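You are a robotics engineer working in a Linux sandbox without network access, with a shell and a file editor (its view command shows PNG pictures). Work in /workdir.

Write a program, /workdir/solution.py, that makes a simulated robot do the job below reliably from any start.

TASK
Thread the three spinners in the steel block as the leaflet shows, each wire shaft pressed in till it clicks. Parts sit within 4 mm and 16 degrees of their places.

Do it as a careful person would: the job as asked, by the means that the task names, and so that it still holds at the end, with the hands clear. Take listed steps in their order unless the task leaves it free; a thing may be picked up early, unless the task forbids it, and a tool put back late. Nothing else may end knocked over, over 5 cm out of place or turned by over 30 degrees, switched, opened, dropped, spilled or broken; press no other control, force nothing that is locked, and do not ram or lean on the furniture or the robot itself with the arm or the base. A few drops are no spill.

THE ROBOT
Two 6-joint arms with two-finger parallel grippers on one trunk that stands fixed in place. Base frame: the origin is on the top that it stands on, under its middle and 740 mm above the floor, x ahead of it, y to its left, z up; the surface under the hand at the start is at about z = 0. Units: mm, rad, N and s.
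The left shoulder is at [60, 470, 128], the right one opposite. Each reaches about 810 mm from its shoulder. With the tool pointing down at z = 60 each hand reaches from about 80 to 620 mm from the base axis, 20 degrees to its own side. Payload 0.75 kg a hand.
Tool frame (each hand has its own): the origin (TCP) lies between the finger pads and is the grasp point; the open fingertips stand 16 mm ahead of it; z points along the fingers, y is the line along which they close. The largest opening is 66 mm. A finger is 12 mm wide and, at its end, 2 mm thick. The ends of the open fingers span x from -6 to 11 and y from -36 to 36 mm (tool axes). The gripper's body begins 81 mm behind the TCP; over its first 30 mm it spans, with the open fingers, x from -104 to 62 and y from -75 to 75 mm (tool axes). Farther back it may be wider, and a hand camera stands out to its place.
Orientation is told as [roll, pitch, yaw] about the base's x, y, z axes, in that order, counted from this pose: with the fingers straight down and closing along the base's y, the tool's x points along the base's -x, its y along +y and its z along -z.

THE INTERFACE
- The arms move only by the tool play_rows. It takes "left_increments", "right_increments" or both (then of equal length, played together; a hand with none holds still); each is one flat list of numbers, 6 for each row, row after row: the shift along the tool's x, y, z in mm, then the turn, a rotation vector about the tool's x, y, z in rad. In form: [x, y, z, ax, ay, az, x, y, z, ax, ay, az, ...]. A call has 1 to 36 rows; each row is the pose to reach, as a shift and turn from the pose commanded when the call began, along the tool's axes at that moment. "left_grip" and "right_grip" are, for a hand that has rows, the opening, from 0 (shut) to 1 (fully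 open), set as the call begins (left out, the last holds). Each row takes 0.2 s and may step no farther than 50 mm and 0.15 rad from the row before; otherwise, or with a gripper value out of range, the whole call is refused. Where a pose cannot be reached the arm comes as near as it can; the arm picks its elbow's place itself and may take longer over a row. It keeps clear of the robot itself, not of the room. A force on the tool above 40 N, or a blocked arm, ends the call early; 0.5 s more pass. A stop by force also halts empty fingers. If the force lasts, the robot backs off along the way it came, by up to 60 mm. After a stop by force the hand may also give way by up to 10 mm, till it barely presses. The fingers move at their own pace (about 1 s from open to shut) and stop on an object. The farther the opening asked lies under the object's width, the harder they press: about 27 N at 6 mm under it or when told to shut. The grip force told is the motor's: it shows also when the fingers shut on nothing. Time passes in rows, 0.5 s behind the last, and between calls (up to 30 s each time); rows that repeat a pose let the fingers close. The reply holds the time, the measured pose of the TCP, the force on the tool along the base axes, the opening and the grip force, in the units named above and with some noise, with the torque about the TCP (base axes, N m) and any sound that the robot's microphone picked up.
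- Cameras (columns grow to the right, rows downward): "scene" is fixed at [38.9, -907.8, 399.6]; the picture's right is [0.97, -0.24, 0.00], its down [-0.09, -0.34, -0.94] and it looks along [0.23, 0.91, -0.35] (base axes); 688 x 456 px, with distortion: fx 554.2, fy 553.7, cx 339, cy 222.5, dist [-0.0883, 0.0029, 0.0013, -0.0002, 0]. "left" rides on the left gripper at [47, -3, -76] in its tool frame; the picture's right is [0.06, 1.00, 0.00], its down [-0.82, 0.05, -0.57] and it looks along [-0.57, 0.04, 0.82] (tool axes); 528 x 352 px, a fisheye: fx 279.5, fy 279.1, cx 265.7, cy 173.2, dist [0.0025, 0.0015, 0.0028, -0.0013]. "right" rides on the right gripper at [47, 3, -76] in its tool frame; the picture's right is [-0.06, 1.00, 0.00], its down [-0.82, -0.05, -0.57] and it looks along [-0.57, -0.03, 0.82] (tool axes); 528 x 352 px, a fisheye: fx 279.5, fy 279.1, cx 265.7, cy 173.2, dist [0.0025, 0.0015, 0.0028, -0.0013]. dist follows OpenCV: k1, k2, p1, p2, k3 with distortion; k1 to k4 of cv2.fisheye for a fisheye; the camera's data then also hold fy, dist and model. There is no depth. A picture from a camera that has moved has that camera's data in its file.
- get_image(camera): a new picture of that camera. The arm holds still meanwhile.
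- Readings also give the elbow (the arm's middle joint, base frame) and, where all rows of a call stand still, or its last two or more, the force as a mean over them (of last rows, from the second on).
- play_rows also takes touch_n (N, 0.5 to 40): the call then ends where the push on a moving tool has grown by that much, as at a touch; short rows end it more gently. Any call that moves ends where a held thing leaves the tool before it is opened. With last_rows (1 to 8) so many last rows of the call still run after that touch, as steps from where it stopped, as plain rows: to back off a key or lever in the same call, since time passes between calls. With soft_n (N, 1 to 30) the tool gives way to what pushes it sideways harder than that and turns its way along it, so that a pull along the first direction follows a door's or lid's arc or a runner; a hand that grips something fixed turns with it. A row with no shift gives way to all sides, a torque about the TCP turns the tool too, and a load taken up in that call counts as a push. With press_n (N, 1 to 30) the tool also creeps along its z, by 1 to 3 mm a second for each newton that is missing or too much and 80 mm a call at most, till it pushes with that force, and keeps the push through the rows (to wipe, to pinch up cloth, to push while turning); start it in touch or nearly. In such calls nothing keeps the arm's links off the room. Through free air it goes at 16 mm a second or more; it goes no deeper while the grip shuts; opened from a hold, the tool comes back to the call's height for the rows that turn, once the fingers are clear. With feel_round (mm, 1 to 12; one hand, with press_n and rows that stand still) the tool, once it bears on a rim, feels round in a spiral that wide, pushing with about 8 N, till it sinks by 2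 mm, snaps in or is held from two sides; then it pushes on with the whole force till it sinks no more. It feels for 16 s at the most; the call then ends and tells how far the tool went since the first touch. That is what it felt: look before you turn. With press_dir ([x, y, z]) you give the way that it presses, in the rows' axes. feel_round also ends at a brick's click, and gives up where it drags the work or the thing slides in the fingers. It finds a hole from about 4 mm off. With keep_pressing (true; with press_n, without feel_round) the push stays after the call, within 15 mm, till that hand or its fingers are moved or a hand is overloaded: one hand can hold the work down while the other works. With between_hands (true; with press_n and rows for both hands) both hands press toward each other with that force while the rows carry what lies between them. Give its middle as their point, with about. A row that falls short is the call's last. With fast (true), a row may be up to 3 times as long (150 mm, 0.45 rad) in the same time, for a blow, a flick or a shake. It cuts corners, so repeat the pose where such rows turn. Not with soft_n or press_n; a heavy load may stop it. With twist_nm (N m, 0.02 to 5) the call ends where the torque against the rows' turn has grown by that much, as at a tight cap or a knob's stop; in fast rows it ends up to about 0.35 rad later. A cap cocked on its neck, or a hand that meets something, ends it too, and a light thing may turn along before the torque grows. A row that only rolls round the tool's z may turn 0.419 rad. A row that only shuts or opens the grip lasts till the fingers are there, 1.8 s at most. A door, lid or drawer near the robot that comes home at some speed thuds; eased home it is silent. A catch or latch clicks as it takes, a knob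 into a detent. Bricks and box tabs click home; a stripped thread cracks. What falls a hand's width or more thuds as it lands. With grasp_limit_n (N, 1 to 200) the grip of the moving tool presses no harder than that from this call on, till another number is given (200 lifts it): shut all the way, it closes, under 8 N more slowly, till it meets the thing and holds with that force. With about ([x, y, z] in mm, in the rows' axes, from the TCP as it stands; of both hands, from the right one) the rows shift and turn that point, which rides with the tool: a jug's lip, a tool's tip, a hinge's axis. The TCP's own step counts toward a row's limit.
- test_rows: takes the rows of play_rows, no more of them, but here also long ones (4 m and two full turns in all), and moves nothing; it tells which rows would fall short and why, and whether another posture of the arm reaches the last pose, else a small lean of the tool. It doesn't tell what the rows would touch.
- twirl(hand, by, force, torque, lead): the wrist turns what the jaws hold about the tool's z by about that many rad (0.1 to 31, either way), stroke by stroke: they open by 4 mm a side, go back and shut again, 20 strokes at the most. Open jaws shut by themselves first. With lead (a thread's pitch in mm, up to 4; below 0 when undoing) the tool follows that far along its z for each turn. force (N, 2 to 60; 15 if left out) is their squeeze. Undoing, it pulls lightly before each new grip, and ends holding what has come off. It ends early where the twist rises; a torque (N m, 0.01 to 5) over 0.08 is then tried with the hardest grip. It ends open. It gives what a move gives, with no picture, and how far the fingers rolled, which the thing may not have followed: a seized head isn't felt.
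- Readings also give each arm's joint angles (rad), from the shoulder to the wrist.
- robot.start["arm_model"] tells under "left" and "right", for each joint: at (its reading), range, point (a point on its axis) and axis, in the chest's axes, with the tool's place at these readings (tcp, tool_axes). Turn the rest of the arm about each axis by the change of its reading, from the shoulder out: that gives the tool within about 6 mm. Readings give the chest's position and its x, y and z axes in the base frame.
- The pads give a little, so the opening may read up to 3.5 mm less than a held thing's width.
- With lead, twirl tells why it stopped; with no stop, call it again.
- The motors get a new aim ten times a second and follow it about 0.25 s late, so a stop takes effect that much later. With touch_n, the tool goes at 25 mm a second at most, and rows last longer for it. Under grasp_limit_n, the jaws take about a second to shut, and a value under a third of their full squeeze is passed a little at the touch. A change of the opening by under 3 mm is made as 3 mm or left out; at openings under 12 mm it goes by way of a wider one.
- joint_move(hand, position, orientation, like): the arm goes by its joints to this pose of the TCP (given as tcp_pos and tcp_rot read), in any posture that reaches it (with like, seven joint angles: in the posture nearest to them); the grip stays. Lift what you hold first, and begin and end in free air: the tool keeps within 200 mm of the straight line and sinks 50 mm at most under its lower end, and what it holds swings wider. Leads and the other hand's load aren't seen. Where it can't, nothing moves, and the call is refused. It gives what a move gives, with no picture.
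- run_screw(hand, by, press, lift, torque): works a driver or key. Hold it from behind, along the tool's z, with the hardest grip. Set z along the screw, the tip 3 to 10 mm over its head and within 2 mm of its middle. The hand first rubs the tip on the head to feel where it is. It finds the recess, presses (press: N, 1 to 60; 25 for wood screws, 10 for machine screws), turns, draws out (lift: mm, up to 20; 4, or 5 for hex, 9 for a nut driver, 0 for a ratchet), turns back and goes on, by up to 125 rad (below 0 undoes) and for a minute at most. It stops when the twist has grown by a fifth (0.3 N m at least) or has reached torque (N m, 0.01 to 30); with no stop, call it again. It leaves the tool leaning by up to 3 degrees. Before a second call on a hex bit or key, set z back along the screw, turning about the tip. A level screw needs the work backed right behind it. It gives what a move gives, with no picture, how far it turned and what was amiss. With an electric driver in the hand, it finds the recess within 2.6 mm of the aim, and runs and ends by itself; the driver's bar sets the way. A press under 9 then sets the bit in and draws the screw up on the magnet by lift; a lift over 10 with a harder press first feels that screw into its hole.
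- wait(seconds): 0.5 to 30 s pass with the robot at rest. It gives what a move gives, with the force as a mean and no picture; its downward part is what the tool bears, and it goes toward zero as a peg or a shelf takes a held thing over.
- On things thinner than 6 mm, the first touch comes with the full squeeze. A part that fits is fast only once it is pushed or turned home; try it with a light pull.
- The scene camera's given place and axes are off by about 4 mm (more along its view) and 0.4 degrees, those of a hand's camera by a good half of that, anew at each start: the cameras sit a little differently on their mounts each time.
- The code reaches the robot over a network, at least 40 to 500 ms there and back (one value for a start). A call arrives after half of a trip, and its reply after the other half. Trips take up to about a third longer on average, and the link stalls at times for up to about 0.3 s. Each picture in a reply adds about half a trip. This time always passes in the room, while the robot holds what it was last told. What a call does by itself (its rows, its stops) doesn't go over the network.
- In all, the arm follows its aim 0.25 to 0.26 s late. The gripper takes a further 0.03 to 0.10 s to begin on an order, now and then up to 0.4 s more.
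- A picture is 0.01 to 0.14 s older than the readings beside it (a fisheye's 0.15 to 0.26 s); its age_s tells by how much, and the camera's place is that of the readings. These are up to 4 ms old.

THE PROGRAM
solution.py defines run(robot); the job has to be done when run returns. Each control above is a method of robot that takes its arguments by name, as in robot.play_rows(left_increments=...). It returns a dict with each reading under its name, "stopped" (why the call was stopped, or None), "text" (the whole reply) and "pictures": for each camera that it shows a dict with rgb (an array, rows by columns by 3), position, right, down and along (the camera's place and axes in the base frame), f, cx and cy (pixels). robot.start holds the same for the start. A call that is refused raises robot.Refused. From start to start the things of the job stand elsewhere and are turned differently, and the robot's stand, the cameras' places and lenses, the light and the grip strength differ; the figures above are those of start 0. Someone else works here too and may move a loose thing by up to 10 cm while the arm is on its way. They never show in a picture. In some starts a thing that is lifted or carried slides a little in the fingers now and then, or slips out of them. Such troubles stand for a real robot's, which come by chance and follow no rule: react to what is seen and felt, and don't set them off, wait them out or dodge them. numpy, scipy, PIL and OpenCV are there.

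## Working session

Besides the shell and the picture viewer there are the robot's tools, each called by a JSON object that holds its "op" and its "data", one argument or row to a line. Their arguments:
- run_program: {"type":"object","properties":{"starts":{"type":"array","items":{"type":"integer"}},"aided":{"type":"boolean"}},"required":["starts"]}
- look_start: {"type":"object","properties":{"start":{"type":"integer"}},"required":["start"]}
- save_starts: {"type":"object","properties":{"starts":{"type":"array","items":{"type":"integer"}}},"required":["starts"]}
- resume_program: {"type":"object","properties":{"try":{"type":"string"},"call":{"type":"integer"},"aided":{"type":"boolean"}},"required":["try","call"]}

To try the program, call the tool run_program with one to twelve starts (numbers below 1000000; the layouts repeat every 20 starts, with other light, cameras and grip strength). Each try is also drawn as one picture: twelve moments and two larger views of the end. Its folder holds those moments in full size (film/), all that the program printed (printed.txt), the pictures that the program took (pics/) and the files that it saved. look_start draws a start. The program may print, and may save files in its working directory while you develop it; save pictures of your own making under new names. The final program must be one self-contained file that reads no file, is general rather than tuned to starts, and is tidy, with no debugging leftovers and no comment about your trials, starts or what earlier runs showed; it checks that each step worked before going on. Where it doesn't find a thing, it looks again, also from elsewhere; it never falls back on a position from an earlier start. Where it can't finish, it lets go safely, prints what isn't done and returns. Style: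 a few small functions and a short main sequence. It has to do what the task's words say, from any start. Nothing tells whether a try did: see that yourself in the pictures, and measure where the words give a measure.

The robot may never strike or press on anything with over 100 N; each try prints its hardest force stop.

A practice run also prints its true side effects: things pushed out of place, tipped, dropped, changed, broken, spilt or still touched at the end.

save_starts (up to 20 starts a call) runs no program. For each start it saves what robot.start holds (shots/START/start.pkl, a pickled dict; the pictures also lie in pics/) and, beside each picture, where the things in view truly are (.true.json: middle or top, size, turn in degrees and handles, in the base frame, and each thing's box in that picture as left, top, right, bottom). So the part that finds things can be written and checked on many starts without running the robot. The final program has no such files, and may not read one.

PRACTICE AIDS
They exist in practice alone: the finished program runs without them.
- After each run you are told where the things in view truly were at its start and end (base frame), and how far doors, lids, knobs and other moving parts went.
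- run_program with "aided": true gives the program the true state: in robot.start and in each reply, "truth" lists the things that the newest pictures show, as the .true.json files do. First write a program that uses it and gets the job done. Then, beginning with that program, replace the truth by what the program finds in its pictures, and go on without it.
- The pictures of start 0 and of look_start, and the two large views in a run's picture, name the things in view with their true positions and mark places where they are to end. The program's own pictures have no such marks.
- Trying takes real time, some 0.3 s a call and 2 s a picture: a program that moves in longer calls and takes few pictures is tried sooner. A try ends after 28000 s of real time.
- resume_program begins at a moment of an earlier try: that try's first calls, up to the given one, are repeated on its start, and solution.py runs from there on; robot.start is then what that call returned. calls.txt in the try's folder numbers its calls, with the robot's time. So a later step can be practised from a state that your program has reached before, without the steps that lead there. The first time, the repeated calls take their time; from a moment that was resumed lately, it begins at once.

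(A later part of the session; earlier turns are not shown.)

```bash
cd /workdir; wc -l src/*; cat build.sh
```

```text
  121 src/10_kin.py
  107 src/20_cam.py
  145 src/30_hand.py
  107 src/40_calib.py
  184 src/50_room.py
  348 src/55_shapes.py
   17 src/58_recipe.py
   26 src/60_survey.py
  108 src/62_finding.py
   76 src/64_bench.py
  221 src/66_plan.py
  176 src/70_picking.py
  199 src/72_threading.py
  137 src/80_job.py
 1972 total
#!/bin/bash
# ./build.sh [devmain.py]  -> solution.py ; lines that end in #D are for development only
cd /workdir
if [ -n "$1" ]; then cat src/[0-8]*.py dev/devhook.py "$1" > solution.py; else cat src/[0-9]*.py | grep -v '#D$' > solution.py; fi
python3 -m py_compile solution.py && wc -l solution.py
```

```bash
cd /workdir; cat src/10_kin* src/20_cam* src/30_hand*
```

```text
"""Threads three inline spinners. Units: mm, rad; the base frame unless told otherwise."""
import copy

import cv2
import numpy as np
from scipy import ndimage, sparse
from scipy.linalg import block_diag
from scipy.optimize import least_squares
from scipy.spatial import ConvexHull
from scipy.spatial.distance import cdist
from scipy.spatial.transform import Rotation

UP = np.array([0.0, 0.0, 1.0])
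TOOL_DOWN = np.diag([-1.0, 1.0, -1.0])


# ---------------------------------------------------------------- geometry and kinematics

def unit(v):
    v = np.asarray(v, float)
    return v / (np.linalg.norm(v, axis=-1, keepdims=True) + 1e-12)


def turn(rotvec):
    return Rotation.from_rotvec(rotvec).as_matrix()


def rotvec(R):
    return Rotation.from_matrix(R).as_rotvec()


def about(axis, angle):
    """Rotations about the x (0), y (1) or z (2) axis, for any array of angles."""
    angle = np.asarray(angle, float)
    R = np.zeros(angle.shape + (3, 3))
    i, j = (axis + 1) % 3, (axis + 2) % 3
    R[..., axis, axis] = 1
    R[..., i, i] = R[..., j, j] = np.cos(angle)
    R[..., j, i] = np.sin(angle)
    R[..., i, j] = -np.sin(angle)
    return R


def flip(R):
    return np.swapaxes(R, -1, -2)


def apply(R, v):
    return np.einsum('...ij,...j->...i', R, v)


def wrap(angle):
    return (angle + np.pi) % (2 * np.pi) - np.pi


def short_of(value, wanted, scale):
    """A cost for falling short of what is wanted."""
    return (np.maximum(wanted - value, 0) / scale) ** 2


def grid(*values):
    """All combinations of these values, a row each."""
    return np.stack(np.meshgrid(*values, indexing='ij'), -1).reshape(-1, len(values)).astype(float)


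def tool_axes(heading, lean=0.0):
    """The tool with its camera facing that heading, the fingers leaning forward from straight down."""
    return about(2, heading) @ about(1, -np.asarray(lean)) @ TOOL_DOWN


JOINT_LOW = np.array([-3.054, -1.815, 0.25, -3.054, 0.12, -3.054])
JOINT_HIGH = np.array([3.054, 1.221, 3.106, 3.054, 2.199, 3.054])
UPPER_ARM, FOREARM, WRIST = np.array([60.0, 0.0, 300.0]), 300.0, 199.8


class Arm:
    """The kinematics of the right (side 1) or left (side -1) arm."""

    def __init__(self, side):
        self.side, self.shoulder, self.axes = side, np.array([60.0, -470.0 * side, 128.0]), np.eye(3)

    def forward(self, q):
        """TCP, tool axes, elbow and wrist for joint angles q."""
        upper = self.axes @ about(2, self.side * q[..., 0]) @ about(1, q[..., 1])
        fore = upper @ about(1, q[..., 2])
        R = fore @ about(2, self.side * q[..., 3]) @ about(1, q[..., 4]) @ about(2, self.side * q[..., 5])
        elbow = self.shoulder + upper @ UPPER_ARM
        wrist = elbow + FOREARM * fore[..., 2]
        return wrist + WRIST * R[..., 2], R, elbow, wrist

    def inverse(self, p, R):
        """Joint angles for a tool pose, with the wrist bent the way it is at the start; NaN out of reach."""
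        w = (p - WRIST * R[..., 2] - self.shoulder) @ self.axes
        out, dist, upper = np.hypot(w[..., 0], w[..., 1]), np.linalg.norm(w, axis=-1), np.linalg.norm(UPPER_ARM)
        cosine = (dist ** 2 + upper ** 2 - FOREARM ** 2) / (2 * dist * upper)
        waist = np.arctan2(w[..., 1], w[..., 0])
        rise = np.arctan2(out, w[..., 2]) - np.arccos(np.where(abs(cosine) < 1, cosine, np.nan))
        lift = rise - np.arctan2(UPPER_ARM[0], UPPER_ARM[2])
        fore = np.arctan2(out - upper * np.sin(rise), w[..., 2] - upper * np.cos(rise))
        M = flip(self.axes @ about(2, waist) @ about(1, fore)) @ R
        return np.stack([self.side * waist, lift, fore - lift, self.side * np.arctan2(M[..., 1, 2], M[..., 0, 2]),
                         np.arccos(np.clip(M[..., 2, 2], -1, 1)), self.side * np.arctan2(M[..., 2, 1], -M[..., 2, 0])], -1)

    def jacobian(self, q):
        """The TCP's shift and the tool's turn for each joint's turn."""
        p, R = self.forward(q + 1e-6 * np.vstack([np.zeros(6), np.eye(6)]))[:2]
        return np.hstack([p[1:] - p[0], rotvec(R[1:] @ R[0].T)]).T / 1e-6

    def allows(self, q, margin=0.1):
        """Inside the joints' ranges, off the dead points, and the upper arm not leaning back to the wall on the left."""
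        back = -UPPER_ARM[2] * np.sin(q[..., 1])
        sideways = (back + 25) * np.sin(q[..., 0]) + 45 * np.cos(q[..., 0])
        return (np.all((q > JOINT_LOW + margin) & (q < JOINT_HIGH - margin), -1) & (back < 200)
                & ((self.side > 0) | (sideways < 114 - 60 * margin)))

    def strain(self, q):
        """Zero in postures that move precisely; it grows near full stretch, a straight wrist and the joints' ends."""
        to_ends = np.minimum(q - JOINT_LOW, JOINT_HIGH - q).min(-1)
        return short_of(q[..., 2], 0.85, 0.3) + short_of(q[..., 4], 0.5, 0.25) + short_of(to_ends, 0.3, 0.2)


# ---------------------------------------------------------------- hand cameras

def camera_axes(picture):
    u, _, v = np.linalg.svd(np.array([picture['right'], picture['down'], picture['along']]).T)
    return u @ v


class Lens:
    """A fisheye lens: points in the camera's axes to pixels and back."""

    def __init__(self, picture):
        self.focal = np.array([picture['f'], picture['fy']])
        self.centre = np.array([picture['cx'], picture['cy']])
        self.dist = np.r_[np.array(picture['dist'])[::-1], 1.0]

    def pixels(self, points):
        off = np.hypot(points[..., 0], points[..., 1]) + 1e-12
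        angle = np.arctan2(off, points[..., 2])
        return points[..., :2] * (angle * np.polyval(self.dist, angle ** 2) / off)[..., None] * self.focal + self.centre

    def rays(self, pixels):
        m = (np.asarray(pixels, float) - self.centre) / self.focal
        bent = np.linalg.norm(m, axis=-1) + 1e-12
        angle = bent
        for _ in range(4):
            angle = bent / np.polyval(self.dist, angle ** 2)
        return np.concatenate([m * (np.sin(angle) / bent)[..., None], np.cos(angle)[..., None]], -1)


def true_camera(hand, p, R, q, errors):
    """The true pose of a camera that is read at (p, R); errors are six joint offsets, then the mount's shift and turn."""
    p0, R0 = hand.as_read.forward(q)[:2]
    p1, R1 = hand.arm.forward(q + errors[:6])[:2]
    change = R1 @ R0.T
    return p1 + change @ (p - p0 + R @ errors[6:9]), change @ R @ turn(errors[9:])


class View:
    """A picture of a hand's camera, with the true pose of the camera and of the tool."""

    shade = 1.0

    def __init__(self, hand, picture):
        self.hand, self.lens, self.rgb = hand, hand.lens, picture['rgb']
        self.read = (np.array(picture['position'], float), camera_axes(picture), hand.q.copy())
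        self.opening, self.even, self.clear = hand.opening, None, None
        self.locate()

    def locate(self):
        self.p, self.R = true_camera(self.hand, *self.read, self.hand.errors)
        shift, axes = self.hand.mount()
        self.tool_R = self.R @ axes.T
        self.tool_p = self.p - self.tool_R @ shift

    def pixels(self, points):
        return self.lens.pixels((np.asarray(points, float) - self.p) @ self.R)

    def rays(self, pixels):
        return self.lens.rays(pixels) @ self.R.T

    def to_fingers(self, rays, margin=1.0):
        """How far these rays go till they meet the hand's own fingers."""
        origin = (self.p - self.tool_p) @ self.tool_R
        return np.min([f.hit(origin, rays @ self.tool_R, self.opening, margin) for f in FINGERS], 0)

    def balanced(self):
        """The picture with the table's grey at 125."""
        if self.even is None:
            self.even = np.clip(self.rgb * (125 / self.hand.grey), 0, 255).round().astype(np.uint8)
        return self.even

    def uncovered(self):
        """One in the pixels that the fingers don't cover."""
        if self.clear is None:
            rows, columns = self.rgb.shape[:2]
            coarse = np.isinf(self.to_fingers(self.rays(np.mgrid[0.5:columns:2, 0.5:rows:2].T), 0.2))
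            self.clear = np.kron(coarse, np.ones((2, 2), np.uint8))
        return self.clear

    def in_hand(self):
        """The same picture, told in the tool's frame, for a thing in the shade of the fingers."""
        view = copy.copy(self)
        view.even, view.clear, view.shade = self.balanced(), self.uncovered(), 2.6
        (view.p, view.R), view.tool_p, view.tool_R = self.hand.mount(), np.zeros(3), np.eye(3)
        return view

    def without(self, held):
        """The same picture, with a thing in the hand counted as cover."""
        view = copy.copy(self)
        view.clear = self.uncovered().copy()
        for piece in held.shape.pieces:
            corners = self.pixels(held.at(piece.points) @ self.tool_R.T + self.tool_p).round().astype(np.int32)
            cv2.fillConvexPoly(view.clear, cv2.convexHull(corners), 0)
        view.clear = cv2.erode(view.clear, np.ones((5, 5), np.uint8))
        return view

    def on_level(self, pixels, height):
        rays = self.rays(pixels)
        return self.p + rays * ((height - self.p[2]) / np.minimum(rays[..., 2], -1e-3))[..., None]


def crossing(origins, rays):
    """The point nearest to all rays."""
    across = np.eye(3) - rays[:, :, None] * rays[:, None, :]
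    return np.linalg.solve(across.sum(0) + 1e-9 * np.eye(3), apply(across, origins).sum(0))


# ---------------------------------------------------------------- one arm with its gripper and camera

FULL_OPENING = 66.0


class Stopped(Exception):
    """A move ended early or went astray."""


class Hand:
    """Works in true joint angles (reading plus offset) and commands ahead of the joints' friction."""

    def __init__(self, robot, name):
        self.robot, self.name, self.side = robot, name, 1 if name == 'right' else -1
        self.arm, self.as_read, self.lens = Arm(self.side), Arm(self.side), Lens(robot.start['pictures'][name])
        self.errors, self.mounts, self.grey = np.zeros(12), [], None
        self.held, self.clicked = None, False
        self.lag = np.array([[-3.0, -36.0, -14.0, -4.0, -5.0, -4.0], [3.0, -2.0, 3.0, 4.0, 5.0, 4.0]]) * 1e-3
        self.read(robot.start)
        self.aim = self.q.copy()

    def read(self, reply):
        """Takes in a reply; the joint readings are sharpened by the finer readings of the tool."""
        self.reply, self.opening = reply, reply[self.name + '_opening']
        self.force = np.array(reply[self.name + '_force'], float)
        self.clicked |= any(line.startswith('heard') and ('snap' in line or 'click' in line)
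                            for line in reply.get('text', '').splitlines())
        q = np.delete(reply[self.name + '_joint angles'], 2)
        self.read_p = np.array(reply[self.name + '_tcp_pos'], float)
        self.read_R = Rotation.from_euler('xyz', reply[self.name + '_tcp_rot']).as_matrix() @ TOOL_DOWN
        p, R = self.as_read.forward(q)[:2]
        weight = np.array([8.0] * 3 + [1000.0] * 3)
        J = self.as_read.jacobian(q) * weight[:, None]
        gap = np.r_[self.read_p - p, rotvec(self.read_R @ R.T)] * weight
        self.q = q + np.linalg.solve(J.T @ J + 1e6 * np.eye(6), J.T @ gap)

    @property
    def joints(self):
        return self.q + self.errors[:6]

    @property
    def pose(self):
        return self.arm.forward(self.joints)[:2]

    def mount(self):
        """The camera's true place and axes in the tool's frame."""
        mean = np.median(self.mounts, 0)
        axes = turn(mean[3:])
        return mean[:3] + axes @ self.errors[6:9], axes @ turn(self.errors[9:])

    def look(self):
        picture = self.robot.get_image(camera=self.name)['pictures'][self.name]
        self.mounts.append(np.r_[(picture['position'] - self.read_p) @ self.read_R,
                                 rotvec(self.read_R.T @ camera_axes(picture))])
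        return View(self, picture)

    def call(self, control, **arguments):
        try:
            self.read(control(**arguments))
        except self.robot.Refused as why:
            raise Stopped(f'refused: {why}') from why

    def sync(self):
        """Makes the commanded pose known again. The hand has to be in free air."""
        aim = self.q + self.lag.mean(0)
        p, R = self.as_read.forward(aim)[:2]
        angles = Rotation.from_matrix(R @ TOOL_DOWN).as_euler('xyz')
        self.call(self.robot.joint_move, hand=self.name, position=p.tolist(), orientation=angles.tolist(),
                  like=np.insert(aim, 2, 0).tolist())
        self.aim = aim

    def send(self, aims, **options):
        """Plays these commanded joint angles as rows, with more rows where a step is too long."""
        aims = np.vstack([self.aim, aims])
        p, R = self.as_read.forward(aims)[:2]
        size = np.maximum(np.linalg.norm(np.diff(p, axis=0), axis=1) / 44,
                          np.linalg.norm(rotvec(R[1:] @ flip(R[:-1])), axis=1) / 0.135)
        aims = np.vstack([np.linspace(a, b, int(n) + 2)[1:] for a, b, n in zip(aims, aims[1:], size)])
        for part in np.array_split(aims, -(-len(aims) // 36)):
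            p0, R0 = self.as_read.forward(self.aim)[:2]
            p, R = self.as_read.forward(part)[:2]
            rows = np.hstack([(p - p0) @ R0, rotvec(R0.T @ R)])
            self.going = part[-1]  #D
            self.call(self.robot.play_rows, **{self.name + '_increments': rows.ravel().tolist()}, **options)
            self.aim = part[-1]
            if self.reply['stopped']:
                self.aim = self.q.copy()
                raise Stopped(self.reply['stopped'])

    def follow(self, path, learn=True, hold=3, **options):
        """Moves through these true joint angles, a row each, and learns the friction from where it ends."""
        at, aim, way, aims = self.q, self.aim, np.zeros(6), []
        for q in np.asarray(path) - self.errors[:6]:
            moves = abs(q - at) > 8e-4
            way = np.where(moves, np.sign(q - at), way)
            at = np.where(moves, q, at)
            aim = np.where(moves, q + np.where(way > 0, self.lag[1], self.lag[0]), aim)
            aims.append(aim)
        first = np.asarray(path)[min(2, len(path) - 1)] - self.joints
        taken_up = self.q + self.lag.mean(0) + 0.4 * np.sign(first) * np.diff(self.lag, axis=0)[0]
        start = self.q
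        self.send([np.where(abs(first) > 8e-4, taken_up, self.aim)] + aims + [aim] * hold, **options)
        if learn:
            self.learn_lag(way, at - start)

    def learn_lag(self, way, travel):
        surprise = np.clip(self.aim - self.q - np.where(way > 0, self.lag[1], self.lag[0]), -0.012, 0.012)
        gain = np.where(way == 0, 0, np.where(abs(travel) > 0.008, 0.6, 0.25))
        self.lag += gain * surprise * np.array([np.where(way < 0, 1, 0.4), np.where(way > 0, 1, 0.4)])

    def swing(self, corners, step):
        """Goes through these postures, straight in joint space, easing in and out."""
        corners = np.vstack([self.joints, corners])
        dense = np.linspace(corners[:-1], corners[1:], 12, axis=1).reshape(-1, 6)
        p, R = self.arm.forward(dense)[:2]
        rows = np.r_[0, np.maximum(np.linalg.norm(np.diff(p, axis=0), axis=1) / step,
                                   np.linalg.norm(rotvec(R[1:] @ flip(R[:-1])), axis=1) / 0.125) + 1e-9].cumsum()
        share = np.r_[0.5, np.ones(int(rows[-1])), 0.5].cumsum()
        self.follow(np.array([np.interp(share / share[-1] * rows[-1], rows, q) for q in dense.T]).T)

    def line(self, p, R=None, step=12.0, **options):
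        """Takes the TCP straight to a pose, step mm a row."""
        p0, R0 = self.pose
        spin = np.zeros(3) if R is None else rotvec(R @ R0.T)
        rows = int(max(np.linalg.norm(p - p0) / step, np.linalg.norm(spin) / 0.08)) + 1
        share = np.arange(1, rows + 1)[:, None] / rows
        path = self.arm.inverse(p0 + share * (p - p0), turn(share * spin) @ R0)
        if not self.arm.allows(path, -0.02).all():
            raise Stopped('out of reach')
        self.follow(path, **options)

    def home_in(self, p, R, way, stops, within):
        """Comes up to a pose from this way, halting at each distance; again if it ends too far to the side."""
        for _ in range(4):
            for back in stops:
                self.line(p + back * way, R, step=6)
            if np.linalg.norm(np.cross(self.pose[0] - p, way)) < within:
                return
            stops = stops[-2:]

    def grip(self, opening, rows=1, **options):
        rest = self.q + self.lag.mean(0) + 0.5 * (self.aim - self.q - self.lag.mean(0))
        self.send([rest] * rows, **{self.name + '_grip': float(np.clip(opening / FULL_OPENING, 0, 1))}, **options)
```

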